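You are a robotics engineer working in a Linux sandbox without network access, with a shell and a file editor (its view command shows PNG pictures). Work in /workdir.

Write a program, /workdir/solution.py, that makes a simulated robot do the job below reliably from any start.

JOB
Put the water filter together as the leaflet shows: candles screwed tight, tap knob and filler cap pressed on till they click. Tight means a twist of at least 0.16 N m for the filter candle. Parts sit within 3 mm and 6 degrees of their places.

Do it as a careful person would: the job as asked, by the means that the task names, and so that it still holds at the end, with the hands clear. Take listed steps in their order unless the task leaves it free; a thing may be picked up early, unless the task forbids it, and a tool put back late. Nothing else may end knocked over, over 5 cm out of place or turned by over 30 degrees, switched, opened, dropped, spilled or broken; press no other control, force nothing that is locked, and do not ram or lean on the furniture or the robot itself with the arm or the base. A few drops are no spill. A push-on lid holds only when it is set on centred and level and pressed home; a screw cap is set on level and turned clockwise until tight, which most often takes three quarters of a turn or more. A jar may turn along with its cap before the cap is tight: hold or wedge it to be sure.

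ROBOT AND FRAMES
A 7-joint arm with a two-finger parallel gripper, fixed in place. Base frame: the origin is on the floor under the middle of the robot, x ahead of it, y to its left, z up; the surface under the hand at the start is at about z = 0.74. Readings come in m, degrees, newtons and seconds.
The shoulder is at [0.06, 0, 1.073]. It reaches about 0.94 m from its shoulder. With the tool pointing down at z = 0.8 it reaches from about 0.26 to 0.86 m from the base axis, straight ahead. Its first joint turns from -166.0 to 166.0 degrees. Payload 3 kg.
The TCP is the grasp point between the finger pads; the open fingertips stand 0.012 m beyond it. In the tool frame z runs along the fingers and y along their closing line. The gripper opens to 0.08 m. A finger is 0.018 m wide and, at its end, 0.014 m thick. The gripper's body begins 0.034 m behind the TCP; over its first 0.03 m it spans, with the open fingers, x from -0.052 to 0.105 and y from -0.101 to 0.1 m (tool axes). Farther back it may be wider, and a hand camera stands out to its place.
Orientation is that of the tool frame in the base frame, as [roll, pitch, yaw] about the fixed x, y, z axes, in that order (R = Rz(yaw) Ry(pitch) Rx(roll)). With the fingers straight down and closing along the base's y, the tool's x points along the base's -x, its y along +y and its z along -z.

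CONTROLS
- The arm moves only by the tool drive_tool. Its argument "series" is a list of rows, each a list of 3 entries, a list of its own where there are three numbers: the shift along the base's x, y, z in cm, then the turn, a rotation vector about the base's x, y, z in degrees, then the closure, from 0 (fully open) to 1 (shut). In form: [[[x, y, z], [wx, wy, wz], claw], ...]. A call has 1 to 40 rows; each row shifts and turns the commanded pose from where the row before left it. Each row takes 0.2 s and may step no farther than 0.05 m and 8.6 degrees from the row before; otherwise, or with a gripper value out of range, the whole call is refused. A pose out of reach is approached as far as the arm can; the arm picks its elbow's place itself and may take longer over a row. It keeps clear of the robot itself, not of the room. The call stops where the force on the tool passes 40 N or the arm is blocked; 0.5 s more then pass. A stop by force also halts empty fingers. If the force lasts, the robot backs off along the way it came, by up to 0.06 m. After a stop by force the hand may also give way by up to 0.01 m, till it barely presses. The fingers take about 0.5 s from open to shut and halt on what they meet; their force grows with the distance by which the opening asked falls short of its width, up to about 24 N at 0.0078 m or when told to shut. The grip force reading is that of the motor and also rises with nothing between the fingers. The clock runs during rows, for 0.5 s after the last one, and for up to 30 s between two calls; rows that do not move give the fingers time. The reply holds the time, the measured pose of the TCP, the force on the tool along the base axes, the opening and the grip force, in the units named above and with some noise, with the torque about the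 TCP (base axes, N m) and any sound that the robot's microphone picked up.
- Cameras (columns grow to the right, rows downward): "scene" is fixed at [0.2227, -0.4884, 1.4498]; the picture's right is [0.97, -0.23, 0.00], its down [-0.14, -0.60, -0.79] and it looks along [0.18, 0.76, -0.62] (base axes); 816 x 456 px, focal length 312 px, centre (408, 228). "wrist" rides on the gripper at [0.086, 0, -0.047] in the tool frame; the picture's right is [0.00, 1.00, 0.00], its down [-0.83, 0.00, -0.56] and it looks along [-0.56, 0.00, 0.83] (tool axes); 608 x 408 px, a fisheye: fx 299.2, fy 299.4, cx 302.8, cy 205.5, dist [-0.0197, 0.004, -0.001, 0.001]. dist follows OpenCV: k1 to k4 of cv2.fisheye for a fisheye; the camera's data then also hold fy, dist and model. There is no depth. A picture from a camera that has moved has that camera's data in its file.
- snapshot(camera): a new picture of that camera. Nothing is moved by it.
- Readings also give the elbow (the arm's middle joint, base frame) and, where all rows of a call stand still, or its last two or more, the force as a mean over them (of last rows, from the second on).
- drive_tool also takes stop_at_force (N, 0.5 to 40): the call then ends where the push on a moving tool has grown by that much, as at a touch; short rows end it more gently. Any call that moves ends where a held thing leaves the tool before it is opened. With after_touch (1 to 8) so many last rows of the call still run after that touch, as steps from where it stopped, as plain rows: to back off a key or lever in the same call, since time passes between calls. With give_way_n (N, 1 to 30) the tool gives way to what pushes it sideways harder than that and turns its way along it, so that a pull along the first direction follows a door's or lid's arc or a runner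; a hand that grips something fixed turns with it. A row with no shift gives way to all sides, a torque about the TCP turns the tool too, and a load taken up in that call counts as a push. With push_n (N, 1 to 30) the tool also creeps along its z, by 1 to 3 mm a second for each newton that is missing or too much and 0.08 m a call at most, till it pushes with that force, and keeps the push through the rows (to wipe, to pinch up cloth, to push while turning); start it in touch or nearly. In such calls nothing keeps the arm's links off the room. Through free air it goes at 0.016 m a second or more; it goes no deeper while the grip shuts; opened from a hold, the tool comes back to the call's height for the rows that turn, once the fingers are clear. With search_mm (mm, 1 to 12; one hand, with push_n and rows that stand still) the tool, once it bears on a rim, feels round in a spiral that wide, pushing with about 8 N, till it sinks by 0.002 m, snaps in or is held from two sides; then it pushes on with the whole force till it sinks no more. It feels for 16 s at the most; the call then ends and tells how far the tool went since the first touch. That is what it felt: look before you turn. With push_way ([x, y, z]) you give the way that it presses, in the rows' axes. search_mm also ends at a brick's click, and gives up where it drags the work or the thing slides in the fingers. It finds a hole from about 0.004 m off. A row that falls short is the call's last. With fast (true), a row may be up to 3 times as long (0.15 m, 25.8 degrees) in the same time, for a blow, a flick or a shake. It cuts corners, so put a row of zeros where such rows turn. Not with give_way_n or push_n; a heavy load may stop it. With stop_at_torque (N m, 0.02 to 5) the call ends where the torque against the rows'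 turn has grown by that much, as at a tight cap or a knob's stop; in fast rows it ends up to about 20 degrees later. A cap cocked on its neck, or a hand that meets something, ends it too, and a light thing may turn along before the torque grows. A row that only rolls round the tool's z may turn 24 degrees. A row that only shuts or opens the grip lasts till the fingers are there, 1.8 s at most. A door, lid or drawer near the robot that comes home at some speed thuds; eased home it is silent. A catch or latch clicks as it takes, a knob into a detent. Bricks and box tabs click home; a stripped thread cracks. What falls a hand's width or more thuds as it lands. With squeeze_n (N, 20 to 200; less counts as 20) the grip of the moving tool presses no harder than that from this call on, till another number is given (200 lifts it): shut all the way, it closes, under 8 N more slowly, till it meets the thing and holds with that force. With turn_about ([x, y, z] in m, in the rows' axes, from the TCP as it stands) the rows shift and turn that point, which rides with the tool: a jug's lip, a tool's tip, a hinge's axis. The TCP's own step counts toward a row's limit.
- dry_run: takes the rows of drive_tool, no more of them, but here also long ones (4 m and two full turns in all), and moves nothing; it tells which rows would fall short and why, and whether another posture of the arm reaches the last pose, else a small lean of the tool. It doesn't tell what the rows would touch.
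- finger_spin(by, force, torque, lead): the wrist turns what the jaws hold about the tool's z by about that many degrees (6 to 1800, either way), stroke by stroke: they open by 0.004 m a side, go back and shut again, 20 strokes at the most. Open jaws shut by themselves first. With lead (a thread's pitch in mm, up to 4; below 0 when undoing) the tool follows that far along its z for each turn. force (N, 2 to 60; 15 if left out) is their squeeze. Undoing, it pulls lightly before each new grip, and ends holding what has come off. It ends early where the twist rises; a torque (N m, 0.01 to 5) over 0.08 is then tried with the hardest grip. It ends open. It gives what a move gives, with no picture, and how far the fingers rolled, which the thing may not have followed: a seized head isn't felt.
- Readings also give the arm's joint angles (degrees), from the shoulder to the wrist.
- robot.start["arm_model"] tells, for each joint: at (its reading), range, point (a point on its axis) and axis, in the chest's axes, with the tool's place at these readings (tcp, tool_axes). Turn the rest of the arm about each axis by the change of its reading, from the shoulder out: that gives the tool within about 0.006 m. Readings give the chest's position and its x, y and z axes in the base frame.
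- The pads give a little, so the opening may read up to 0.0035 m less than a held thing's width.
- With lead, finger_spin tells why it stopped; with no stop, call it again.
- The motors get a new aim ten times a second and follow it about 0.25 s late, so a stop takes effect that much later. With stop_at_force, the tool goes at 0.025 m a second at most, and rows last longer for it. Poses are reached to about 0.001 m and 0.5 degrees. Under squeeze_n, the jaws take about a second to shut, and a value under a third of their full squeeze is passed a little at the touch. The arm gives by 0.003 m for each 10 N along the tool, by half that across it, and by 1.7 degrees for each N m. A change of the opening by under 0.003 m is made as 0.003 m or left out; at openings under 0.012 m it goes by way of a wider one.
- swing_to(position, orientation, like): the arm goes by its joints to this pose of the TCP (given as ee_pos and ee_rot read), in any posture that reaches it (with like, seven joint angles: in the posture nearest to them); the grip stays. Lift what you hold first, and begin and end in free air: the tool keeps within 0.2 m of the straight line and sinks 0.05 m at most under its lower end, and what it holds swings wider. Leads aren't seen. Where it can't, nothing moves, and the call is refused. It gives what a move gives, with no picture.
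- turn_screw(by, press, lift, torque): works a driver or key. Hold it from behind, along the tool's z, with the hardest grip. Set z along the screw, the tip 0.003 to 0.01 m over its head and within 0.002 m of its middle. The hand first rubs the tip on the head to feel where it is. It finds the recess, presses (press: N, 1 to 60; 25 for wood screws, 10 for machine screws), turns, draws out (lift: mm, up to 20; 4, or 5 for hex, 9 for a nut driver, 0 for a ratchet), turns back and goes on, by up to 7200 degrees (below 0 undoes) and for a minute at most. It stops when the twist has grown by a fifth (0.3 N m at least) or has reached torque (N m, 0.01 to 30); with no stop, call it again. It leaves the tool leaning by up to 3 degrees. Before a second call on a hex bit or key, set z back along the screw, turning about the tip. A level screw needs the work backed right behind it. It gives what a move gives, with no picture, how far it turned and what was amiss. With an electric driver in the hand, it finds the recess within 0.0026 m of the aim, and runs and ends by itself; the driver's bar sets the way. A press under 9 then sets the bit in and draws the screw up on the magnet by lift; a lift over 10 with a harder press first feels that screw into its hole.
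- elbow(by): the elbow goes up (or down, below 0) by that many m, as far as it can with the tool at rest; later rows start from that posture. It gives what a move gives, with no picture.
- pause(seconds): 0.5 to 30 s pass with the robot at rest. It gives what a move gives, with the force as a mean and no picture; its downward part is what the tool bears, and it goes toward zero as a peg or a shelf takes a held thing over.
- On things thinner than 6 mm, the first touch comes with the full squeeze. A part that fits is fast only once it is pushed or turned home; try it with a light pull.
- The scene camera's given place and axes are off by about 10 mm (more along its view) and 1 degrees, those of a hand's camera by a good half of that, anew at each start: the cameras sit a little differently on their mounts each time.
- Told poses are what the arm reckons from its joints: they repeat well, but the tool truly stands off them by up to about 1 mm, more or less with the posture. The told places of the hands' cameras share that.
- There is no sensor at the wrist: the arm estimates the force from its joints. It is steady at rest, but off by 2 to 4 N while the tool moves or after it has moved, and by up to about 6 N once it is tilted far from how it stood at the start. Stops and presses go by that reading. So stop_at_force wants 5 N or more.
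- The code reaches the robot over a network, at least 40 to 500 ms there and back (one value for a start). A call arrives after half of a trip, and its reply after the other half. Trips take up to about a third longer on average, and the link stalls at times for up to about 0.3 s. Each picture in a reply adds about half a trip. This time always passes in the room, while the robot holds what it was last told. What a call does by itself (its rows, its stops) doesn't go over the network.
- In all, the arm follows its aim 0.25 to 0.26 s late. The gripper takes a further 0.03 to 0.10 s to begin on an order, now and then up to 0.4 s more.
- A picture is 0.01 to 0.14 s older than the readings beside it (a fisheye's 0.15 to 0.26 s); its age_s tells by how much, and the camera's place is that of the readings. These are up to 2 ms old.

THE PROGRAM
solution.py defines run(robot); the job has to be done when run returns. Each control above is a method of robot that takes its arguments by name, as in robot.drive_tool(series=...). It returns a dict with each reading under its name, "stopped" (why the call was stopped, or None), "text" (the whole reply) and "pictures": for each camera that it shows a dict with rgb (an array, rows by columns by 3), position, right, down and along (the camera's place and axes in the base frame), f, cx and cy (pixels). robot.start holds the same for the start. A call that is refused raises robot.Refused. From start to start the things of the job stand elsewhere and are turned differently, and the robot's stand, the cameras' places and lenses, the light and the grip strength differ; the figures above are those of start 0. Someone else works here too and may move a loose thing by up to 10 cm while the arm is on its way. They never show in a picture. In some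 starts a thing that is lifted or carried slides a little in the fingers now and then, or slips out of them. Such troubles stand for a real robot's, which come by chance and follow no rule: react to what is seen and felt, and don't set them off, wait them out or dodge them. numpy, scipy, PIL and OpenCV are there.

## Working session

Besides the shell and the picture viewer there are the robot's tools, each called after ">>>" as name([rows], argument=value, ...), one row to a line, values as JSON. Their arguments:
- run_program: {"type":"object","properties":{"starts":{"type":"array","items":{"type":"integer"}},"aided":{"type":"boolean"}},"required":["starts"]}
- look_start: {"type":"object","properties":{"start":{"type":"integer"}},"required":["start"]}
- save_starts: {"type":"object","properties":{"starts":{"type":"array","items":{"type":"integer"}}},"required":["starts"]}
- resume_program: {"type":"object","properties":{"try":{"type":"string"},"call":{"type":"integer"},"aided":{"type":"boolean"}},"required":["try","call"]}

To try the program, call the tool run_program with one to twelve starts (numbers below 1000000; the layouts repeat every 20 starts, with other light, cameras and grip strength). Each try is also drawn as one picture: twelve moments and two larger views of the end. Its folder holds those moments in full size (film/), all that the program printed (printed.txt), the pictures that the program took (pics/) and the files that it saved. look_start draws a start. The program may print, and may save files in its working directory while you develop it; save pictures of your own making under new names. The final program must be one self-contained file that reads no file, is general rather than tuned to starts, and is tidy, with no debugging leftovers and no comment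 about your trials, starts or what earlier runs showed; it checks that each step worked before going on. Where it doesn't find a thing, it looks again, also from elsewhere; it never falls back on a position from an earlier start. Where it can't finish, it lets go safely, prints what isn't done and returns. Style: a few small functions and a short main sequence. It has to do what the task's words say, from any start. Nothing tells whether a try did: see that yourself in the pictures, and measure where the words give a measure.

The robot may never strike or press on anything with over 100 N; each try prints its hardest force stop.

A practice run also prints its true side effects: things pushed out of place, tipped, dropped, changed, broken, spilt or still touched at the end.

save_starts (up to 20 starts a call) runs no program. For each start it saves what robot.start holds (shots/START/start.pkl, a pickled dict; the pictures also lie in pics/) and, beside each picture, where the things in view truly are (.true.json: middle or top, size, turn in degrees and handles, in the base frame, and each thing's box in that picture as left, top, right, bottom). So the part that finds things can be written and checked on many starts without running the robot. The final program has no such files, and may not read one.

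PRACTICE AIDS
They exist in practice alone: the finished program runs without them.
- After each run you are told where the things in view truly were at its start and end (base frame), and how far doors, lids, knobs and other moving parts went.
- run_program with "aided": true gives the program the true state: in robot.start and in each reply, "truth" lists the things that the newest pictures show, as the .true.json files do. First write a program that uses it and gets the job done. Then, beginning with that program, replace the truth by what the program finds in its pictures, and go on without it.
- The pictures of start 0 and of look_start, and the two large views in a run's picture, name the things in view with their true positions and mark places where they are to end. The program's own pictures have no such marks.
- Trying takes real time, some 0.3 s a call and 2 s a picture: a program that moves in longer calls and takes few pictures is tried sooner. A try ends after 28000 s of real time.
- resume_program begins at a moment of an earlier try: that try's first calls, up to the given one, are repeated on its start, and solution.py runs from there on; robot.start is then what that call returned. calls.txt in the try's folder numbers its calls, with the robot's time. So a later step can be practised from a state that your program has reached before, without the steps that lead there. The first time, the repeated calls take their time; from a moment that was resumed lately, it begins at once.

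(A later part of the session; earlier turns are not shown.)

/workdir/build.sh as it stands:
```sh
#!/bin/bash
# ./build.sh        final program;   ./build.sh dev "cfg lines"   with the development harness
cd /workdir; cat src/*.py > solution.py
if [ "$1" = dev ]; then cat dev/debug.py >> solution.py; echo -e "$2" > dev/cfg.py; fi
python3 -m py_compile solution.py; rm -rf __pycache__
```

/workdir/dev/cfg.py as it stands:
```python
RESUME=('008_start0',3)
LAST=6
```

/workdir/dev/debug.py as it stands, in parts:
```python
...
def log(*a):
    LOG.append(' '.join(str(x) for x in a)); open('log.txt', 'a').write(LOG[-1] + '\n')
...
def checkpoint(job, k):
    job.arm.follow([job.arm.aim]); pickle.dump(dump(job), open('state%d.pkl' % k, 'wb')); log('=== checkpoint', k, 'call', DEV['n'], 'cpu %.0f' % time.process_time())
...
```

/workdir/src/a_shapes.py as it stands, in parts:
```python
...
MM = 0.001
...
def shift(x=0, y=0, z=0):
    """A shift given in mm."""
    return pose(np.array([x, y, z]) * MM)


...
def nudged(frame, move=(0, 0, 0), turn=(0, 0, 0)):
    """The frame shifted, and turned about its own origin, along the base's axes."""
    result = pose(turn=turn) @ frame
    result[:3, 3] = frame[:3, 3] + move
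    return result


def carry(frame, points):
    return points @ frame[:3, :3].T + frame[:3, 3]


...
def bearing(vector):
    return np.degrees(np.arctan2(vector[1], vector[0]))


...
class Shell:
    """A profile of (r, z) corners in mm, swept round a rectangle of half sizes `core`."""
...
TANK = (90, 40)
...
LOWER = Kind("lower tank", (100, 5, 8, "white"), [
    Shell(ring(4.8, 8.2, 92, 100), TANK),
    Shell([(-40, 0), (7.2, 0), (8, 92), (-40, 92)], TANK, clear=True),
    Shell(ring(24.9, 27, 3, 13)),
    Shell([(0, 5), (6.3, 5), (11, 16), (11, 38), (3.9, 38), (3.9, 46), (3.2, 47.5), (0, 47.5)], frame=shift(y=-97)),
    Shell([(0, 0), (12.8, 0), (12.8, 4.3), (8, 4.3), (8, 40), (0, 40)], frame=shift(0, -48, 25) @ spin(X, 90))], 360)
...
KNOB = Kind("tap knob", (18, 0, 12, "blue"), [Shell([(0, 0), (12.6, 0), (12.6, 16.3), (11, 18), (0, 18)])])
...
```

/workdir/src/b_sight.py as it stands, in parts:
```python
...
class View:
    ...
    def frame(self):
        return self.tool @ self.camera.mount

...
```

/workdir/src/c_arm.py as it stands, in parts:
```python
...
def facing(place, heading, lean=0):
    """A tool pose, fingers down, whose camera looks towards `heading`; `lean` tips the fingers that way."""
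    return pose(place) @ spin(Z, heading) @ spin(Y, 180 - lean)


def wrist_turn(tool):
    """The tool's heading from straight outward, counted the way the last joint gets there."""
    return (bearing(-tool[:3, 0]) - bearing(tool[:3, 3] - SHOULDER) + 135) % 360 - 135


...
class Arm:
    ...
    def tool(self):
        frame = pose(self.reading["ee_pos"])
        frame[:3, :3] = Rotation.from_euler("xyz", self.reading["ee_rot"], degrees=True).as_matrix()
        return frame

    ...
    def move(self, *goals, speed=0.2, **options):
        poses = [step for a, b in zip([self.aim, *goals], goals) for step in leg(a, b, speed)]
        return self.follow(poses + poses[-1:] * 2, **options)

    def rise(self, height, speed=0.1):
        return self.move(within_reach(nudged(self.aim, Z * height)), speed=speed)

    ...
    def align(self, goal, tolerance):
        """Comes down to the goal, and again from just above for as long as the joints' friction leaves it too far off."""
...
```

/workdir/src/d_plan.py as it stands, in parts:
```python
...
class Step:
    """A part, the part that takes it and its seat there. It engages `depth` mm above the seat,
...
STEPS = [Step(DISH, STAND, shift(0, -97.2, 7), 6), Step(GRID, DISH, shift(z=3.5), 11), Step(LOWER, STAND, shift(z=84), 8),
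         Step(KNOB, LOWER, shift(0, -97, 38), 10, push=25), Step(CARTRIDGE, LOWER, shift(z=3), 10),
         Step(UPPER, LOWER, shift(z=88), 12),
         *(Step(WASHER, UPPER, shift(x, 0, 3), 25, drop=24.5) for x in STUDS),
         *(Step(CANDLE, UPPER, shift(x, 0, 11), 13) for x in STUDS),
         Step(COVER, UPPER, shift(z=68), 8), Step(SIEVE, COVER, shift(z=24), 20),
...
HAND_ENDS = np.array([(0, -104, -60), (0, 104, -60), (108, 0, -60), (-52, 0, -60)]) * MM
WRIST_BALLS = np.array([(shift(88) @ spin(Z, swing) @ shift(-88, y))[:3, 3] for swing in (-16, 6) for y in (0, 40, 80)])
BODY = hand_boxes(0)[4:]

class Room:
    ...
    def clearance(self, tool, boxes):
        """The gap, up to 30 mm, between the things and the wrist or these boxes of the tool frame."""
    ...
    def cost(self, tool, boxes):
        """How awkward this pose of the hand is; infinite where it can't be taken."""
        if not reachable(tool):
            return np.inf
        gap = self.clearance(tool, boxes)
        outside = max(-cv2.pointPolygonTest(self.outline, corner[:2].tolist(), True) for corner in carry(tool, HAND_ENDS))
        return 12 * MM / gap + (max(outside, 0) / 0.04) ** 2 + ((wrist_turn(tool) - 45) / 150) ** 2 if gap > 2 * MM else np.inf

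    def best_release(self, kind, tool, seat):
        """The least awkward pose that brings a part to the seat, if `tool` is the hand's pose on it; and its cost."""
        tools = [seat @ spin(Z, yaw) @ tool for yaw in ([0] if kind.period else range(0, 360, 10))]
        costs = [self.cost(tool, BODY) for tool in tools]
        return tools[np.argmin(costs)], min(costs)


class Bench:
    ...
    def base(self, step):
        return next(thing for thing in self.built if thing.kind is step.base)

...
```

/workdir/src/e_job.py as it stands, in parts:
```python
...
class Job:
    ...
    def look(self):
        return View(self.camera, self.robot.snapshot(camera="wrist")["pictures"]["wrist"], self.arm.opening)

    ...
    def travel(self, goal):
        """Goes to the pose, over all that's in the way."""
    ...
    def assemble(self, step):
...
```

View /workdir/pics/m.png

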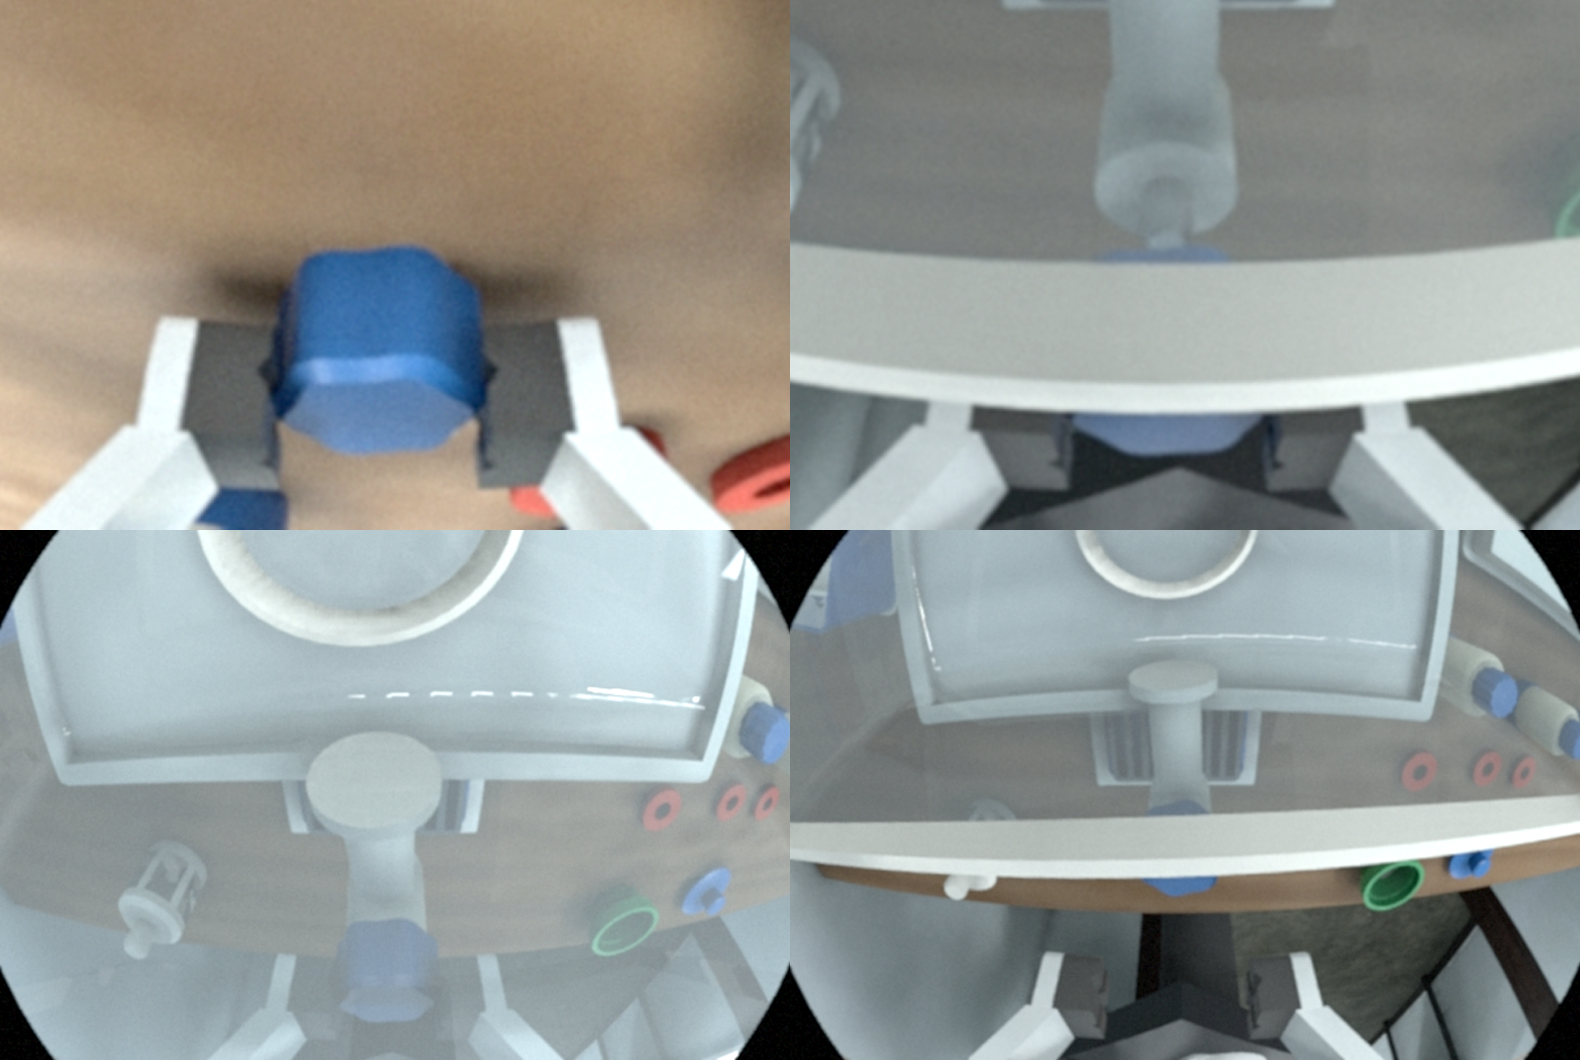

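```bash
cd /workdir; python3 - <<'E'
s=open('src/a_shapes.py').read()
s=s.replace("Shell([(-40, 0), (7.2, 0), (8, 92), (-40, 92)], TANK, clear=True)","Shell([(-40, 0), (7.2, 0), (8, 92), (5, 92), (4.2, 3), (-40, 3)], TANK, clear=True)")
open('src/a_shapes.py','w').write(s)
s=open('src/d_plan.py').read()
s=s.replace("BODY = hand_boxes","SIGHT_LINE = np.linspace((86, 0, -47), (36, 0, -8), 12) * MM\nBODY = hand_boxes")
a=s.index("        gap = self.clearance(tool, boxes)\n        outside"); b=s.index("    def best_release")
s=s[:a]+'''        gap = self.clearance(tool, boxes)
        if gap < 2 * MM:
            return np.inf
        outside = max(-cv2.pointPolygonTest(self.outline, corner[:2].tolist(), True) for corner in carry(tool, HAND_ENDS))
        blind = cdist(self.points, carry(tool, SIGHT_LINE)).min(initial=1) < 5 * MM
        return 12 * MM / gap + 3 * blind + (max(outside, 0) / 0.04) ** 2 + ((wrist_turn(tool) - 45) / 150) ** 2

'''+s[b:]
s=s.replace("Step(KNOB, LOWER, shift(0, -97, 38), 10, push=25)","Step(KNOB, LOWER, shift(0, -97, 38), 10, drop=2.5)")
open('src/d_plan.py','w').write(s)
E
cat > dev/x3.py <<'E'
job.assemble(STEPS[3]); checkpoint(job,4)
T=job.bench.base(STEPS[3]); yaw=bearing(T.frame[:3,0])
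arm.closure=0
g=facing(carry(T.frame,np.array([0,-47,56+12])*MM),yaw+180)
job.travel(nudged(g,Z*0.03)); arm.align(nudged(g,Z*0.005),0.5*MM); job.look()
for k in range(8):
    arm.move(nudged(arm.aim,-Z*0.0015),speed=0.01); job.look(); log('tip z',(carry(inv(T.frame),arm.tool[:3,3])/MM-[0,0,12]).round(1),[(t['name'],t['centre'],t['tilt']) for t in DEV['truth'] if 'knob' in t['name'] or 'lower' in t['name']])
    if arm.reading['ft_force'][2]>25: break
arm.rise(0.05,0.03); job.look()
E
./build.sh dev "RESUME=('008_start0',3)\nTEST='/workdir/dev/x3.py'"; cat > lg.sh <<'E'
#!/bin/bash
cut -c1-${2:-250} /workdir/runs/$1*/log.txt | sed 's/ T \[[^]]*\]//; s/drive_tool//; s/stop_at_force/saf/; s/ q \[[^]]*\]//'; cat /workdir/runs/$1*/printed.txt
E
chmod +x lg.sh
```

```text
(no output)
```

>>> resume_program(try="008_start0", call=79, aided=true)

```text
start 0: the program ran to its end; ended at 244 s after 39 calls; force stops 0; side effects: none; picture: runs/012_start0/film.png
truly, at the start (base frame, m): drip dish middle [0.324, 0.45, 0.747], turned -34.0 degrees; drip grid middle [0.429, 0.383, 0.749], turned -34.0 degrees; clear lower tank middle [0.231, 0.699, 0.79], turned -44.0 degrees; mineral cartridge middle [0.292, 0.549, 0.778], turned -42.0 degrees; blue upper tank middle [0.393, 0.799, 0.778], turned -66.0 degrees; red sealing washer middle [0.55, 0.358, 0.744], turned -12.0 degrees; red sealing washer middle [0.605, 0.31, 0.744], turned -53.0 degrees; red sealing washer middle [0.643, 0.27, 0.744], turned -40.0 degrees; filter cover middle [0.758, 0.42, 0.762], turned -54.0 degrees; green filler sieve middle [0.484, 0.293, 0.755], turned -56.0 degrees; blue tap knob middle [0.654, 0.199, 0.749], turned -48.0 degrees; filter candle middle [0.602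, 0.422, 0.777], turned -52.0 degrees; filter candle middle [0.662, 0.335, 0.777], turned -54.0 degrees; filter candle middle [0.725, 0.255, 0.777], turned -61.0 degrees; blue filler cap middle [0.561, 0.223, 0.754], turned -45.0 degrees; filter stand middle [0.488, 0.545, 0.785], turned -45.0 degrees
truly, at the end (base frame, m): drip dish middle [0.446, 0.503, 0.754], turned -45.0 degrees; drip grid middle [0.446, 0.502, 0.76], turned -45.0 degrees; clear lower tank middle [0.495, 0.551, 0.874], turned -45.0 degrees; mineral cartridge middle [0.292, 0.549, 0.778], turned -42.0 degrees; blue upper tank middle [0.393, 0.799, 0.778], turned -66.0 degrees; red sealing washer middle [0.55, 0.358, 0.744], turned -12.0 degrees; red sealing washer middle [0.605, 0.31, 0.744], turned -53.0 degrees; red sealing washer middle [0.643, 0.27, 0.744], turned -40.0 degrees; filter cover middle [0.758, 0.42, 0.762], turned -54.0 degrees; green filler sieve middle [0.484, 0.293, 0.755], turned -56.0 degrees; blue tap knob middle [0.448, 0.503, 0.871], turned 22.0 degrees; filter candle middle [0.602, 0.422, 0.777], turned -52.0 degrees; filter candle middle [0.662, 0.335, 0.777], turned -54.0 degrees; filter candle middle [0.725, 0.255, 0.777], turned -61.0 degrees; blue filler cap middle [0.561, 0.223, 0.754], turned -45.0 degrees; filter stand middle [0.488, 0.545, 0.785], turned -45.0 degrees
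```

```bash
cd /workdir; ./lg.sh 012 | tail -n +9 | grep -v snapshot
```

```text
   . gripped knob m0.56 S [ 361.8 -164.1   -0. ] up [-0. -0.] yaw -0.1 H [ 1.6  0.2 20.7] err [ 0.4  0.3 -0.2] tilt 0
   . free knob m0.66 S [ 361.2 -165.1    0.6] up [-0.9  0. ] yaw -0.1 H [ 2.5 -0.4 19.9] err [-0.9  0.1  0.5] tilt 0
#86  {} rows 6 t191 p [0.6528, 0.1997, 0.7912] F [-0.3, 0.3, -1.8] o25.3 
#87  {} rows 21 t196 p [0.4473, 0.4998, 0.9043] F [-0.5, 0.1, -2.1] o25.3 
   . carried knob m0.58 S [  2.8 -97.9 143.9] up [0.2 0.2] yaw 70.0 H [ 2.3 -0.1 20.5] err [-0.4  0.1 -0.3] tilt 0
   . free knob m0.62 S [  3.3 -98.5 144.3] up [0.2 0.4] yaw 70.0 H [ 2.9 -0.6 20. ] err [-0.5 -0.7  0.1] tilt 0
   . base0 tank m0.44 S [ 0.4 -0.4 83.5] up [-0. -0.] yaw 0.1 H [-85.6 -14.8  92.7] err [-0.3 -0.5 -0.7] tilt 0
   . base1 tank m0.48 S [-0.   0.1 83.5] up [-0. -0.] yaw 0.2 H [-86.1 -14.5  92.8] err [-0.2  0.1 -0.7] tilt 0
#89  {'saf': 6} rows 8 t199 p [0.4463, 0.5015, 0.894] F [-0.2, -0.1, -0.6] o25.3 
#90  {'saf': 5} rows 8 t202 p [0.4462, 0.5021, 0.8836] F [-1.1, 0.5, -1.5] o25.3 
   . in [ 0.2  0.6 -1. ] knob m0.00 S [  0.1 -96.3 123. ] up [-0.2 -0.1] yaw 70.0 H [ 1.7  0.2 20.8] err [-0.3  1.1 -0.2] tilt 0
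#92  {} rows 3 t204 p [0.446, 0.5016, 0.8835] F [0.2, 0.6, -1.1] o37.2 
#93  {} rows 7 t207 p [0.4459, 0.5018, 0.9341] F [-0.2, -0.9, -2.0] o37.2 
   . seat knob m0.41 S [  0.4 -96.9 121.5] up [-0. -0.] yaw 70.0 H [ 8.6 -0.3 72.3] err [-0.5  0.5 -1.7] tilt 0
   . seat free knob m0.70 S [  0.6 -97.3 123.5] up [ 0.  -0.5] yaw 70.0 H [ 8.8 -0.3 70.3] err [-0.7 -0.   0.3] tilt 0
   . seated knob m0.50 S [  0.6 -96.2 121.5] up [-0. -0.] yaw 70.0 H [ 7.9 -0.6 72.4] err [ 0.2  0.9 -1.7] tilt 0
#95  {} rows 1 t208 p [0.4459, 0.5018, 0.9339] F [-0.1, -0.8, -2.0] o37.2 
=== checkpoint 4 call 95 cpu 2
#96  {} rows 21 t213 p [0.4835, 0.5371, 0.9216] F [-0.1, 0.1, -1.1] o79.8 
#97  {'saf': 6} rows 11 t216 p [0.4824, 0.5374, 0.8962] F [-0.3, -0.1, -0.6] o79.8 
#98  {'saf': 6} rows 10 t219 p [0.481, 0.5379, 0.8965] F [-0.7, -0.6, -0.4] o79.8 
#99  {'saf': 6} rows 10 t222 p [0.4821, 0.5382, 0.8959] F [-0.4, -0.1, -0.3] o79.8 
#101  {} rows 3 t224 p [0.4817, 0.5383, 0.8948] F [-0.2, 0.0, -0.6] o79.8 
tip z [ -0.3 -46.8  59.5] [('clear lower tank', [0.494, 0.55, 0.874], 0), ('blue tap knob', [0.447, 0.502, 0.872], 0)]
#103  {} rows 3 t227 p [0.4819, 0.5383, 0.8933] F [-0.3, 0.3, -0.6] o79.8 
tip z [ -0.2 -46.6  58. ] [('clear lower tank', [0.494, 0.55, 0.874], 0), ('blue tap knob', [0.447, 0.502, 0.872], 0)]
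#105  {} rows 3 t229 p [0.4818, 0.5384, 0.8931] F [-0.4, -0.2, 1.8] o79.9 
tip z [ -0.3 -46.6  57.8] [('clear lower tank', [0.494, 0.55, 0.874], 1), ('blue tap knob', [0.447, 0.502, 0.872], 0)]
#107  {} rows 3 t231 p [0.4819, 0.5385, 0.8925] F [-1.5, -0.6, 2.7] o79.9 
tip z [ -0.3 -46.5  57.2] [('clear lower tank', [0.494, 0.55, 0.874], 1), ('blue tap knob', [0.447, 0.502, 0.871], 0)]
#109  {} rows 3 t233 p [0.4818, 0.5383, 0.8922] F [-0.6, -1.2, 4.5] o79.9 
tip z [ -0.2 -46.7  56.9] [('clear lower tank', [0.494, 0.549, 0.874], 1), ('blue tap knob', [0.447, 0.502, 0.871], 0)]
#111  {} rows 3 t235 p [0.4819, 0.5386, 0.892] F [-0.9, -2.1, 7.9] o79.9 
tip z [ -0.4 -46.4  56.7] [('clear lower tank', [0.494, 0.55, 0.874], 1), ('blue tap knob', [0.447, 0.502, 0.871], 0)]
#113  {} rows 3 t237 p [0.4817, 0.5387, 0.8914] F [-1.6, -3.0, 8.9] o79.9 |heard: snap
tip z [ -0.6 -46.5  56.1] [('clear lower tank', [0.494, 0.55, 0.874], 1), ('blue tap knob', [0.447, 0.503, 0.87], 0)]
#115  {} rows 3 t239 p [0.4815, 0.5386, 0.8914] F [-1.7, -2.1, 11.0] o79.9 
tip z [ -0.6 -46.7  56.1] [('clear lower tank', [0.494, 0.55, 0.874], 1), ('blue tap knob', [0.447, 0.503, 0.87], 0)]
#117  {} rows 13 t244 p [0.4823, 0.538, 0.9343] F [0.2, 0.0, -1.5] o79.8 
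```

```bash
cd /workdir; ls; cat build.sh; wc -l src/*.py dev/debug.py; cat src/a_shapes.py
```

```text
build.sh
dev
lay.py
lg.sh
pics
runs
shots
solution.py
src
start0
tri.py
#!/bin/bash
# ./build.sh        final program;   ./build.sh dev "cfg lines"   with the development harness
cd /workdir; cat src/*.py > solution.py
if [ "$1" = dev ]; then cat dev/debug.py >> solution.py; echo -e "$2" > dev/cfg.py; fi
python3 -m py_compile solution.py; rm -rf __pycache__
  230 src/a_shapes.py
  274 src/b_sight.py
  111 src/c_arm.py
  172 src/d_plan.py
  164 src/e_job.py
   70 dev/debug.py
 1021 total
"""Assembles the water filter in the leaflet's order, guided by the wrist camera and by touch."""
import itertools

import cv2
import numpy as np
from numpy.linalg import inv, norm
from scipy.spatial.distance import cdist
from scipy.spatial.transform import Rotation

MM = 0.001
X, Y, Z = np.eye(3)


class Trouble(Exception):
    """A step that can't be finished."""


# ---------------------------------------------------------------- frames

def pose(place=(0, 0, 0), turn=(0, 0, 0)):
    """A 4x4 frame from a place and a rotation vector in degrees."""
    frame = np.eye(4)
    frame[:3, :3] = Rotation.from_rotvec(np.array(turn, float), degrees=True).as_matrix()
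    frame[:3, 3] = place
    return frame


def shift(x=0, y=0, z=0):
    """A shift given in mm."""
    return pose(np.array([x, y, z]) * MM)


def spin(axis, degrees):
    return pose(turn=axis * degrees)


def nudged(frame, move=(0, 0, 0), turn=(0, 0, 0)):
    """The frame shifted, and turned about its own origin, along the base's axes."""
    result = pose(turn=turn) @ frame
    result[:3, 3] = frame[:3, 3] + move
    return result


def carry(frame, points):
    return points @ frame[:3, :3].T + frame[:3, 3]


def unit(vectors):
    return vectors / (norm(vectors, axis=-1, keepdims=True) + 1e-12)


def turn_between(a, b):
    return Rotation.from_matrix(b[:3, :3] @ a[:3, :3].T).as_rotvec(degrees=True)


def bearing(vector):
    return np.degrees(np.arctan2(vector[1], vector[0]))


def tilt(frame):
    return np.degrees(np.arccos(np.clip(frame[2, 2], -1, 1)))


def ramp(value, low, high):
    return np.clip((value - low) / (high - low), 0, 1)


# ---------------------------------------------------------------- shapes of the parts

def beyond(points, core):
    """Signed distance of points from a box of half sizes `core`."""
    d = np.abs(points) - core
    return norm(np.maximum(d, 0), axis=-1) + np.minimum(d.max(-1), 0)


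class Shell:
    """A profile of (r, z) corners in mm, swept round a rectangle of half sizes `core`."""
    CELL = 0.25 * MM

    def __init__(self, profile, core=(0, 0), frame=np.eye(4), clear=False):
        self.profile, self.core = np.array(profile) * MM, np.array(core) * MM
        self.frame, self.clear = frame, clear
        self.origin = self.profile.min(0) - MM
        cells = np.int32((self.profile - self.origin) / self.CELL)
        self.section = cv2.fillPoly(np.zeros(cells.max(0)[::-1] + 5, np.uint8), [cells], 1)
        wide = self.core + self.profile[:, 0].max()
        self.box = np.array([[*-wide, self.profile[:, 1].min()], [*wide, self.profile[:, 1].max()]])
        self.edges = self.sample_edges()

    def outline(self, r):
        """Points round the outline at offset r, and their outward directions."""
        points, outs = [], []
        arc = max(round(r * np.pi / 2 / (3 * MM)), 0 if self.core.any() else 5)
        for k, sign in enumerate(([1, 1], [-1, 1], [-1, -1], [1, -1])):
            corner = (self.core + min(r, 0)) * sign
            angles = (k + (np.arange(arc) + 0.5) / max(arc, 1)) * np.pi / 2
            count = round(2 * abs(corner[k % 2]) / (3 * MM))
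            along = np.outer((np.arange(count) + 0.5) / max(count, 1), -2 * corner * np.eye(2)[k % 2])
            out = np.r_[np.c_[np.cos(angles), np.sin(angles)], np.tile(sign * np.eye(2)[1 - k % 2], (count, 1))]
            points.append(corner + np.r_[np.zeros((arc, 2)), along] + max(r, 0) * out)
            outs.append(out)
        return np.vstack(points), np.vstack(outs)

    def sample_edges(self):
        """For each sample of a crease or possible contour: point, tangent and both face normals."""
        def lifted(out, rz):
            return np.c_[out * rz[0], np.full(len(out), rz[1])]
        ends = np.roll(self.profile, -1, 0)
        steps = unit(ends - self.profile)
        normals = np.c_[steps[:, 1], -steps[:, 0]]
        rows = []
        for k, (start, end) in enumerate(zip(self.profile, ends)):
            if start[0] > 0.2 * MM - self.core.min():
                points, out = self.outline(start[0])
                rows.append([lifted(points, (1, start[1])), lifted(out[:, ::-1] * [-1, 1], (1, 0)),
                             lifted(out, normals[k - 1]), lifted(out, normals[k])])
            count = round(abs(end[1] - start[1]) / (3 * MM))
            if normals[k, 0] > 0.5 and min(start[0], end[0]) >= 0:
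                angles = np.radians(np.arange(5, 360, 10))
                out, left, right = (np.c_[np.cos(angles + d), np.sin(angles + d)] for d in np.radians([0, -5, 5]))
                for share in (np.arange(count) + 0.5) / max(count, 1):
                    rows.append([lifted(out, start + share * (end - start)) + lifted(self.core * np.sign(out), (1, 0)),
                                 lifted(out, steps[k]), lifted(left, normals[k]), lifted(right, normals[k])])
        edges = np.concatenate([np.stack(row, 1) for row in rows]) @ self.frame[:3, :3].T
        edges[:, 0] += self.frame[:3, 3]
        return edges

    def skin(self):
        """Points all over the surface."""
        rounds = [np.linspace(start, end, int(norm(end - start) / (8 * MM)) + 1, endpoint=False)
                  for start, end in zip(self.profile, np.roll(self.profile, -1, 0))]
        outlines = [(self.outline(r)[0], z) for r, z in np.vstack(rounds)]
        return carry(self.frame, np.vstack([np.c_[points, np.full(len(points), z)] for points, z in outlines]))

    def hides(self, points, eye):
        """Which of the points (in the part's frame) this shell hides from the eye."""
        points, eye = carry(inv(self.frame), points), carry(inv(self.frame), eye)
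        rays, enter, leave = crossing(self.box, points, eye)
        hidden = leave > enter
        if hidden.any():
            enter, leave = enter[hidden, None], leave[hidden, None]
            depth = enter + (leave - enter) * np.linspace(0, 1, int((leave - enter).max() / (1.5 * MM)) + 3)
            path = points[hidden, None] + rays[hidden, None] * depth[..., None]
            cells = (np.stack([beyond(path[..., :2], self.core), path[..., 2]], -1) - self.origin) / self.CELL
            cells = np.clip(cells.astype(int), 0, np.array(self.section.shape[::-1]) - 1)
            hidden[hidden] = self.section[cells[..., 1], cells[..., 0]].any(1)
        return hidden


def crossing(box, points, eye):
    """The rays from the points to the eye, and where along them they enter and leave the box."""
    rays = unit(eye - points) + 1e-9
    depths = (box[:, None] - points) / rays
    return rays, np.maximum(depths.min(0).max(1), 0.5 * MM), np.minimum(depths.max(0).min(1), norm(eye - points, axis=1))


class Kind:
    """A sort of part: its shells, and the face (z, inner r, outer r, colour) by which it's first noticed."""

    def __init__(self, name, face, shells, period=0):
        self.name, self.shells, self.period = name, shells, period
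        self.face, self.colour = np.array(face[:3]) * MM, face[3]
        self.edges = np.concatenate([shell.edges for shell in shells])
        self.cloud = np.vstack([shell.skin() for shell in shells])
        self.box = np.array([self.cloud.min(0), self.cloud.max(0)])


def ring(inner, outer, low, high):
    return [(inner, low), (outer, low), (outer, high), (inner, high)]


TANK = (90, 40)
STUDS = (-60, 0, 60)
STAND = Kind("stand", (91, -6, 3, "white"), [
    Shell([(-55, 4), (2.8, 4), (2.8, 90.7), (-6.1, 90.7), (-6.1, 83.5), (-55, 83.5)], (105, 55)),
    Shell([(-36, 4), (2.9, 4), (2.9, 12.8), (-6.3, 12.8), (-6.3, 7), (-36, 7)], (47, 35.3), shift(y=-97.2))], 360)
DISH = Kind("drip dish", (14, -10, 6.4, "blue"), [
    Shell([(-21.4, 0), (4, 0), (6.4, 3), (6.4, 14), (4, 14), (4, 4), (2, 2), (-21.4, 2)], (33.4, 21.4))], 180)
GRID = Kind("drip grid", (19, -10, 4.6, "grey"), [
    Shell([(-19.5, 0), (4.6, 0), (4.6, 19), (1.6, 19), (1.6, 18.9), (-19.5, 18.9)], (31.5, 19.5))], 180)
LOWER = Kind("lower tank", (100, 5, 8, "white"), [
    Shell(ring(4.8, 8.2, 92, 100), TANK),
    Shell([(-40, 0), (7.2, 0), (8, 92), (5, 92), (4.2, 3), (-40, 3)], TANK, clear=True),
    Shell(ring(24.9, 27, 3, 13)),
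    Shell([(0, 5), (6.3, 5), (11, 16), (11, 38), (3.9, 38), (3.9, 46), (3.2, 47.5), (0, 47.5)], frame=shift(y=-97)),
    Shell([(0, 0), (12.8, 0), (12.8, 4.3), (8, 4.3), (8, 40), (0, 40)], frame=shift(0, -48, 25) @ spin(X, 90))], 360)
UPPER = Kind("upper tank", (76, 5, 8, "blue"), [
    Shell(ring(5.1, 8.1, 16.2, 76), TANK),
    Shell([(-40, 0), (4.2, 0), (4.2, 12), (10.7, 12), (10.7, 16.2), (1.4, 16.2), (1.4, 3), (-40, 3)], TANK),
    *(Shell([(0, 3), (6, 3), (6, 21.5), (4.8, 23.5), (0, 23.5)], frame=shift(x)) for x in STUDS)], 180)
COVER = Kind("cover", (32, -12, 0, "white"), [
    Shell([(-43.8, 11), (0, 11), (0, 32), (-43.8, 32)], (93.8, 43.8)),
    Shell([(0, 0), (4, 0), (4, 8), (10.3, 8), (10.3, 11), (0, 11)], TANK),
    Shell(ring(24.4, 28, 32, 44.2))], 180)
CARTRIDGE = Kind("mineral cartridge", (52, 10, 22, "white"), [
    Shell([(0, 0), (20.5, 0), (22, 2), (22, 52), (18, 56), (7, 56), (8, 74), (6, 77), (0, 77)])])
CANDLE = Kind("filter candle", (74, 0, 12, "blue"), [
    Shell([(0, 0), (19.6, 0), (19.6, 14), (19, 14), (19, 54), (16, 58), (12.3, 58), (12.3, 74), (0, 74)])])
WASHER = Kind("sealing washer", (8, 6.6, 15.6, "red"), [Shell(ring(6.6, 15.6, 0, 8))])
KNOB = Kind("tap knob", (18, 0, 12, "blue"), [Shell([(0, 0), (12.6, 0), (12.6, 16.3), (11, 18), (0, 18)])])
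SIEVE = Kind("filler sieve", (31, 24, 28, "green"), [
    Shell([(0, 0), (20.4, 0), (23.7, 20.2), (28, 20.2), (28, 31.1), (24, 31.1), (24, 23.2), (20.4, 23.2), (18.2, 3.5), (0, 3.5)])])
CAP = Kind("filler cap", (10, 15, 28, "blue"), [
    Shell([(0, 0), (22, 0), (23.7, 8), (28, 8), (28, 10.2), (9, 13.2), (11, 27.1), (9, 29.2), (0, 29.2)])])
PARTS = [UPPER, LOWER, COVER, DISH, SIEVE, CAP, GRID, CARTRIDGE, *[CANDLE] * 3, *[WASHER] * 3, KNOB]


def hand_boxes(opening):
    """The hand as boxes (lowest and highest corner) in the tool frame: four for the fingers, then the body."""
    w = opening / MM / 2
    boxes = [[(-10.5, w, -10), (10.5, w + 15.5, 12)], [(-10.5, -w - 15.5, -10), (10.5, -w, 12)],
             [(-10.5, w + 3, -40), (10.5, w + 26.5, -10)], [(-10.5, -w - 26.5, -40), (10.5, -w - 3, -10)],
             [(-21, -101, -50), (21, 101, -34)], [(-31, -104, -130), (31, 104, -48)],
             [(-52, -19, -90), (-31, 19, -47)], [(74, -15, -90), (108, 15, -48)],
             [(31, -8, -110), (80, 8, -68)], [(-50, -50, -280), (50, 50, -105)]]
    return np.array(boxes) * MM


class Thing:
    """One part and where it's believed to be."""

    def __init__(self, kind, frame):
        self.kind, self.frame, self.aside = kind, frame, False

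    @property
    def place(self):
        return self.frame[:3, 3]

    def cloud(self):
        return carry(self.frame, self.kind.cloud)
```

```bash
cd /workdir; cat src/b_sight.py
```

```text
# ---------------------------------------------------------------- pictures

def camera_frame(picture):
    frame = pose(picture["position"])
    frame[:3, :3] = Rotation.from_matrix(np.array([picture[k] for k in ("right", "down", "along")]).T).as_matrix()
    return frame


def lookup(image, pixels):
    flat = np.ascontiguousarray(pixels, np.float32).reshape(len(pixels), -1, 2)
    return cv2.remap(image, flat, None, cv2.INTER_LINEAR).reshape(pixels.shape[:-1] + image.shape[2:])


def edge_field(image):
    """Per pixel, a vector at twice the angle of the colour gradient; its length nears 1 on a clear edge."""
    gx, gy = cv2.Sobel(image, -1, 1, 0, scale=1 / 8), cv2.Sobel(image, -1, 0, 1, scale=1 / 8)
    field = np.dstack([(gx * gx - gy * gy).sum(2), 2 * (gx * gy).sum(2)])
    return field / ((gx * gx + gy * gy).sum(2) + (0.035 * (image.mean(2) + 25)) ** 2)[..., None]


def doubled(normals):
    return np.stack([normals[..., 0] ** 2 - normals[..., 1] ** 2, 2 * normals[..., 0] * normals[..., 1]], -1)


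def colour_maps(image):
    red, green, blue = np.moveaxis(np.log(image + 8), 2, 0)
    light = image.mean(2) / np.percentile(image.mean(2), 99)
    plain = ramp(red - blue, 0.2, 0.08) * ramp(blue - red, 0.55, 0.4) * ramp(green - red, 0.4, 0.28)
    return {"blue": ramp(blue - red, 0.3, 0.5) * ramp(blue - green, 0.1, 0.22), "red": ramp(red - green, 0.5, 0.7),
            "green": ramp(green - red, 0.2, 0.4) * ramp(green - blue, 0.05, 0.2),
            "white": plain * ramp(light, 0.35, 0.6), "grey": plain * ramp(light, 0.65, 0.5),
            "wood": ramp(red - blue, 0.0, 0.12) * ramp(red - green, 0.6, 0.5) * ramp(light, 0.08, 0.14)}


class Camera:
    """Where the wrist camera sits on the tool: as told, and as calibrated."""

    def __init__(self, tool, picture):
        self.told = inv(tool) @ camera_frame(picture)
        self.mount = self.told.copy()


class View:
    """A wrist picture, with the tool's pose when it was taken."""

    def __init__(self, camera, picture, opening):
        self.camera, self.lens, self.opening = camera, picture, opening
        self.tool = camera_frame(picture) @ inv(camera.told)
        self.image = cv2.GaussianBlur(picture["rgb"].astype(np.float32), (0, 0), 0.7)
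        self.field, self.colours = edge_field(self.image), colour_maps(self.image)

    @property
    def frame(self):
        return self.tool @ self.camera.mount

    def project(self, points):
        x, y, z = np.moveaxis(carry(inv(self.frame), points), -1, 0)
        radius = np.hypot(x, y) + 1e-12
        angle = np.minimum(np.arctan2(radius, z), 1.5)
        scale = angle * np.polyval([*self.lens["dist"][::-1], 1], angle * angle) / radius
        return np.stack([self.lens["f"] * scale * x + self.lens["cx"], self.lens["fy"] * scale * y + self.lens["cy"]], -1)

    def shows(self, points):
        """Which points lie within the lens's circle and the picture, and not behind the hand."""
        pixels = self.project(points)
        seen = (pixels > 5).all(1) & (pixels < np.array(self.image.shape[1::-1]) - 6).all(1)
        seen &= norm(pixels - [self.lens["cx"], self.lens["cy"]], axis=1) < 0.985 * self.lens["f"]
        local = carry(inv(self.tool), points)
        for box in hand_boxes(self.opening)[:5] + np.array([[-MM], [MM]]):
            _, enter, leave = crossing(box, local, self.camera.mount[:3, 3])
            seen &= leave <= enter
        return seen

    def edges_of(self, thing, others):
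        """The thing's edge samples that this picture should show."""
        eye = carry(inv(thing.frame), self.frame[:3, 3])
        points, _, left, right = np.moveaxis(thing.kind.edges, 1, 0)
        front = [((eye - points) * side).sum(1) > 0 for side in (left, right)]
        edges = thing.kind.edges[(front[0] != front[1]) | front[0] & ((left * right).sum(1) < 0.9)]
        points = carry(thing.frame, edges[:, 0] + 0.6 * MM * unit(edges[:, 2] + edges[:, 3]))
        seen = self.shows(points)
        for cover in [thing, *(other for other in others if other is not thing)]:
            back = inv(cover.frame)
            for shell in cover.kind.shells:
                if seen.any() and not shell.clear:
                    seen[seen] = ~shell.hides(carry(back, points[seen]), carry(back, self.frame[:3, 3]))
        return edges[seen]

    def trace(self, frame, edges):
        """Points, their pixels, the edges' normals there, and how a point's shift moves it along that normal."""
        points, tangents = carry(frame, edges[:, 0]), edges[:, 1] @ frame[:3, :3].T
        pixels = self.project(points)
        normals = unit(self.project(points + 1e-4 * tangents) - pixels)[:, ::-1] * [-1, 1]
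        across = unit(np.cross(points - self.frame[:3, 3], tangents))
        gain = ((self.project(points + 1e-4 * across) - pixels) * normals).sum(1) / 1e-4
        return points, pixels, normals, across * gain[:, None]

    def nearest_edges(self, pixels, normals, reach):
        """How far along each normal the picture's edge lies, and how clear that edge is."""
        steps = np.arange(-reach - 1, reach + 1.1, 0.5)
        lines = pixels[:, None] + normals[:, None] * steps[:, None]
        colours = sum(lookup(self.image, lines + side * normals[:, None, ::-1] * [-1, 1]) for side in (-1, 0, 1)) / 3
        slope = norm(colours[:, 2:] - colours[:, :-2], axis=2)
        before, middle, after = slope[:, :-2], slope[:, 1:-1], slope[:, 2:]
        merit = np.sqrt(middle) * (middle >= before) * (middle > after) * np.exp(-(steps[2:-2] / reach) ** 2)
        best = np.arange(len(pixels)), merit.argmax(1)
        bend = np.minimum(before[best] - 2 * middle[best] + after[best], -1e-6)
        offsets = steps[2:-2][best[1]] + np.clip(0.25 * (before[best] - after[best]) / bend, -0.25, 0.25)
        return offsets, ramp(middle[best] / (colours[:, 2:-2][best].mean(1) + 20), 0.03, 0.11) * (merit[best] > 0)


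# ---------------------------------------------------------------- fitting shapes to pictures

ON_BENCH = np.array([20, 20, 0.01, 0.01, 0.01, 20])
MOUNT_DOUBT = np.array([5, 5, 5, 0.6, 0.6, 0.6])
STEP = np.array([MM] * 3 + [np.pi / 180] * 3)


def fit(things, views, others, doubt, reaches=(4, 3, 2, 1.5), calibrate=False):
    """Moves the things (by about `doubt`: mm and degrees along the base's axes) until their edges match.
    With `calibrate`, the camera's mount and the bench's height are fitted as well."""
    size = 6 * len(things)
    prior = 1 / np.r_[np.tile(doubt, len(things)), np.r_[MOUNT_DOUBT, 10] * (1 if calibrate else 1e-4)] ** 2
    for k, thing in enumerate(things):
        prior[6 * k + 5] += 0 if thing.kind.period else 1e6
    moved = np.zeros(size + 7)
    seen = [[view.edges_of(thing, others) for view in views] for thing in things]
    for reach in reaches:
        blocks = [edge_equations(thing, view, edges, reach, 6 * k, size)
                  for k, thing in enumerate(things) for view, edges in zip(views, seen[k]) if len(edges)]
        if not blocks:
            return
        rows, offsets, clarity = (np.concatenate(part) for part in zip(*blocks))
        step = np.zeros(size + 7)
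        for _ in range(6):
            weights = 0.3 * clarity / (1 + ((offsets - rows @ step) / (0.3 * reach)) ** 2)
            step = np.linalg.solve(rows.T @ (rows * weights[:, None]) + np.diag(prior), rows.T @ (weights * offsets) - prior * moved)
        moved += step
        for k, thing in enumerate(things):
            thing.frame = nudged(thing.frame, (step[6 * k:6 * k + 3] + step[-1] * Z) * MM, step[6 * k + 3:6 * k + 6])
        if calibrate:
            views[0].camera.mount = views[0].camera.mount @ pose(step[size:size + 3] * MM, step[size + 3:size + 6])


def edge_equations(thing, view, edges, reach, column, size):
    points, pixels, normals, gain = view.trace(thing.frame, edges)
    rows = np.zeros((len(edges), size + 7))
    rows[:, column:column + 6] = np.c_[gain, np.cross(points - thing.place, gain)] * STEP
    axes = view.frame[:3, :3]
    rows[:, size:size + 6] = -np.c_[gain @ axes, np.cross(points - view.frame[:3, 3], gain) @ axes] * STEP
    rows[:, -1] = gain[:, 2] * MM
    return (rows, *view.nearest_edges(pixels, normals, reach))


def best_of(thing, views, others, frames):
    """Puts the thing at that one of the frames where its edges meet the most edges in the pictures."""
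    frames, merit = np.array(frames), np.zeros(len(frames))
    for view in views:
        edges = view.edges_of(thing, others)
        if len(edges):
            thinned = edges[::len(edges) // 200 + 1]
            normals = view.trace(thing.frame, thinned)[2]
            pixels = view.project(thinned[:, 0] @ frames[:, :3, :3].transpose(0, 2, 1) + frames[:, None, :3, 3])
            merit += len(edges) * (lookup(view.field, pixels) * doubled(normals)).sum(2).mean(1)
    thing.frame = frames[merit.argmax()]


def around(frame, moves=(), turns=(), pivot=None):
    """All frames got by shifts (axis, span in mm, step) and turns (axis, span in degrees, step) about the pivot."""
    def sums(spans):
        ranges = [np.outer(np.arange(-(span // step), span // step + 1) * step, axis) for axis, span, step in spans]
        return np.array([sum(choice, np.zeros(3)) for choice in itertools.product(*ranges)])
    centre = pose(frame[:3, 3] if pivot is None else pivot)
    turned = np.array([centre @ pose(turn=turn) @ inv(centre) @ frame for turn in sums(turns)])
    frames = np.tile(turned, (len(sums(moves)), 1, 1))
    frames[:, :3, 3] += np.repeat(sums(moves), len(turned), 0) * MM
    return frames


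def face_points(kind, share):
    z, inner, outer = kind.face
    points, out = kind.shells[0].outline(inner + share * (outer - inner))
    return np.c_[points, np.full(len(points), z)], out


def match(thing, views, others):
    """0 to 1: how well the thing's edges and colour show in the pictures, where it's believed to be."""
    hits, tints = [], []
    for view in views:
        edges = view.edges_of(thing, others)
        if len(edges):
            _, pixels, normals, _ = view.trace(thing.frame, edges)
            offsets, clarity = view.nearest_edges(pixels, normals, 2)
            along = ramp((lookup(view.field, pixels) * doubled(normals)).sum(1), 0.1, 0.4)
            hits.extend(along * (clarity > 0) * ramp(np.abs(offsets), 1.5, 0.8))
        points = carry(thing.frame, face_points(thing.kind, 0.5)[0])
        if len(edges) > 20 and view.shows(points).any():
            tints.extend(lookup(view.colours[thing.kind.colour], view.project(points[view.shows(points)])))
    return np.mean(hits) * ramp(np.mean(tints), 0, 0.35) if len(hits) > 20 and tints else 0.0


def settle(thing, views, others, span=6):
    """Fits a thing that stands level within `span` mm of where it's believed to be; returns the match."""
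    turns = [(Z, 6, 1.5)] if thing.kind.period else []
    best_of(thing, views, others, around(thing.frame, [(X, span, 1.5), (Y, span, 1.5)], turns))
    fit([thing], views, others, ON_BENCH)
    return match(thing, views, others)


# ---------------------------------------------------------------- finding parts on the bench

def plan_view(views, area, cell, z, colour):
    """Colour and edge maps of the level z, fused from the pictures, over an area (frame, width, depth)."""
    frame, width, depth = area
    x, y = np.meshgrid(np.arange(-width / 2, width / 2, cell), np.arange(-depth / 2, depth / 2, cell))
    points = carry(frame, np.dstack([x, y, np.full_like(x, z)]))
    total, count = 0, 0
    for view in views:
        pixels, coarse = view.project(points), points[::4, ::4]
        seen = view.shows(coarse.reshape(-1, 3)).reshape(coarse.shape[:2]).astype(np.uint8)
        seen = cv2.resize(cv2.erode(seen, np.ones((3, 3))), x.shape[::-1])
        weight = (seen / norm(points - view.frame[:3, 3], axis=2) ** 2)[..., None]
        layers = np.dstack([lookup(view.colours[colour], pixels), edge_field(lookup(view.image, pixels))])
        total, count = total + weight * layers, count + weight
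    return points, np.float32(total / (count + 1))


def candidates(kind, views, area, cell, count):
    """The frames where the kind's face shows best."""
    points, layers = plan_view(views, area, cell, kind.face[0], kind.colour)
    (rim, out), face = face_points(kind, 1), np.vstack([face_points(kind, share)[0] for share in (0.3, 0.5, 0.7)])
    half = int(norm(rim[:, :2], axis=1).max() / cell) + 2

    def response(layer, turn, spots, weights):
        kernel = np.zeros((2 * half + 1,) * 2, np.float32)
        cells = np.round(carry(turn, spots) / cell).astype(int) + half
        np.add.at(kernel, (cells[:, 1], cells[:, 0]), weights / len(spots))
        return cv2.filter2D(layers[..., layer], -1, cv2.GaussianBlur(kernel, (3, 3), 0.7), borderType=cv2.BORDER_CONSTANT)

    turns, merit = [spin(Z, yaw) for yaw in (range(-90, 90, 3) if kind.period else [0])], []
    for turn in turns:
        angles = doubled(out @ turn[:2, :2].T)
        edge = response(1, turn, rim, angles[:, 0]) + response(2, turn, rim, angles[:, 1])
        merit.append(np.maximum(edge, 0) * np.minimum(response(0, turn, face, 1), 0.6))
    best, turn_at = np.max(merit, 0), np.argmax(merit, 0)
    for _ in range(count):
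        row, column = np.unravel_index(best.argmax(), best.shape)
        if best[row, column] < 0.02:
            return
        frame = area[0] @ turns[turn_at[row, column]]
        frame[:3, 3] = points[row, column] - kind.face[0] * Z
        yield frame
        cv2.circle(best, (int(column), int(row)), int(0.012 / cell), 0, -1)


def overlaps(a, b):
    def enters(thing, other):
        shell = other.kind.shells[0]
        return beyond(carry(inv(other.frame), thing.cloud())[:, :2], shell.core).min() < shell.profile[:, 0].max() - 6 * MM
    return norm((a.place - b.place)[:2]) < 0.01 or enters(a, b) or enters(b, a)


def find(kind, views, area, others, cell=2 * MM):
    """The best match for one more thing of this kind on the bench, and how good that is."""
    best, best_match = None, 0
    things = (Thing(kind, frame) for frame in candidates(kind, views, area, cell, 20))
    free = (thing for thing in things if not any(overlaps(thing, other) for other in others))
    for thing in itertools.islice(free, 4):
        found = settle(thing, views, others)
        if found > best_match:
            best, best_match = thing, found
    return best, best_match
```

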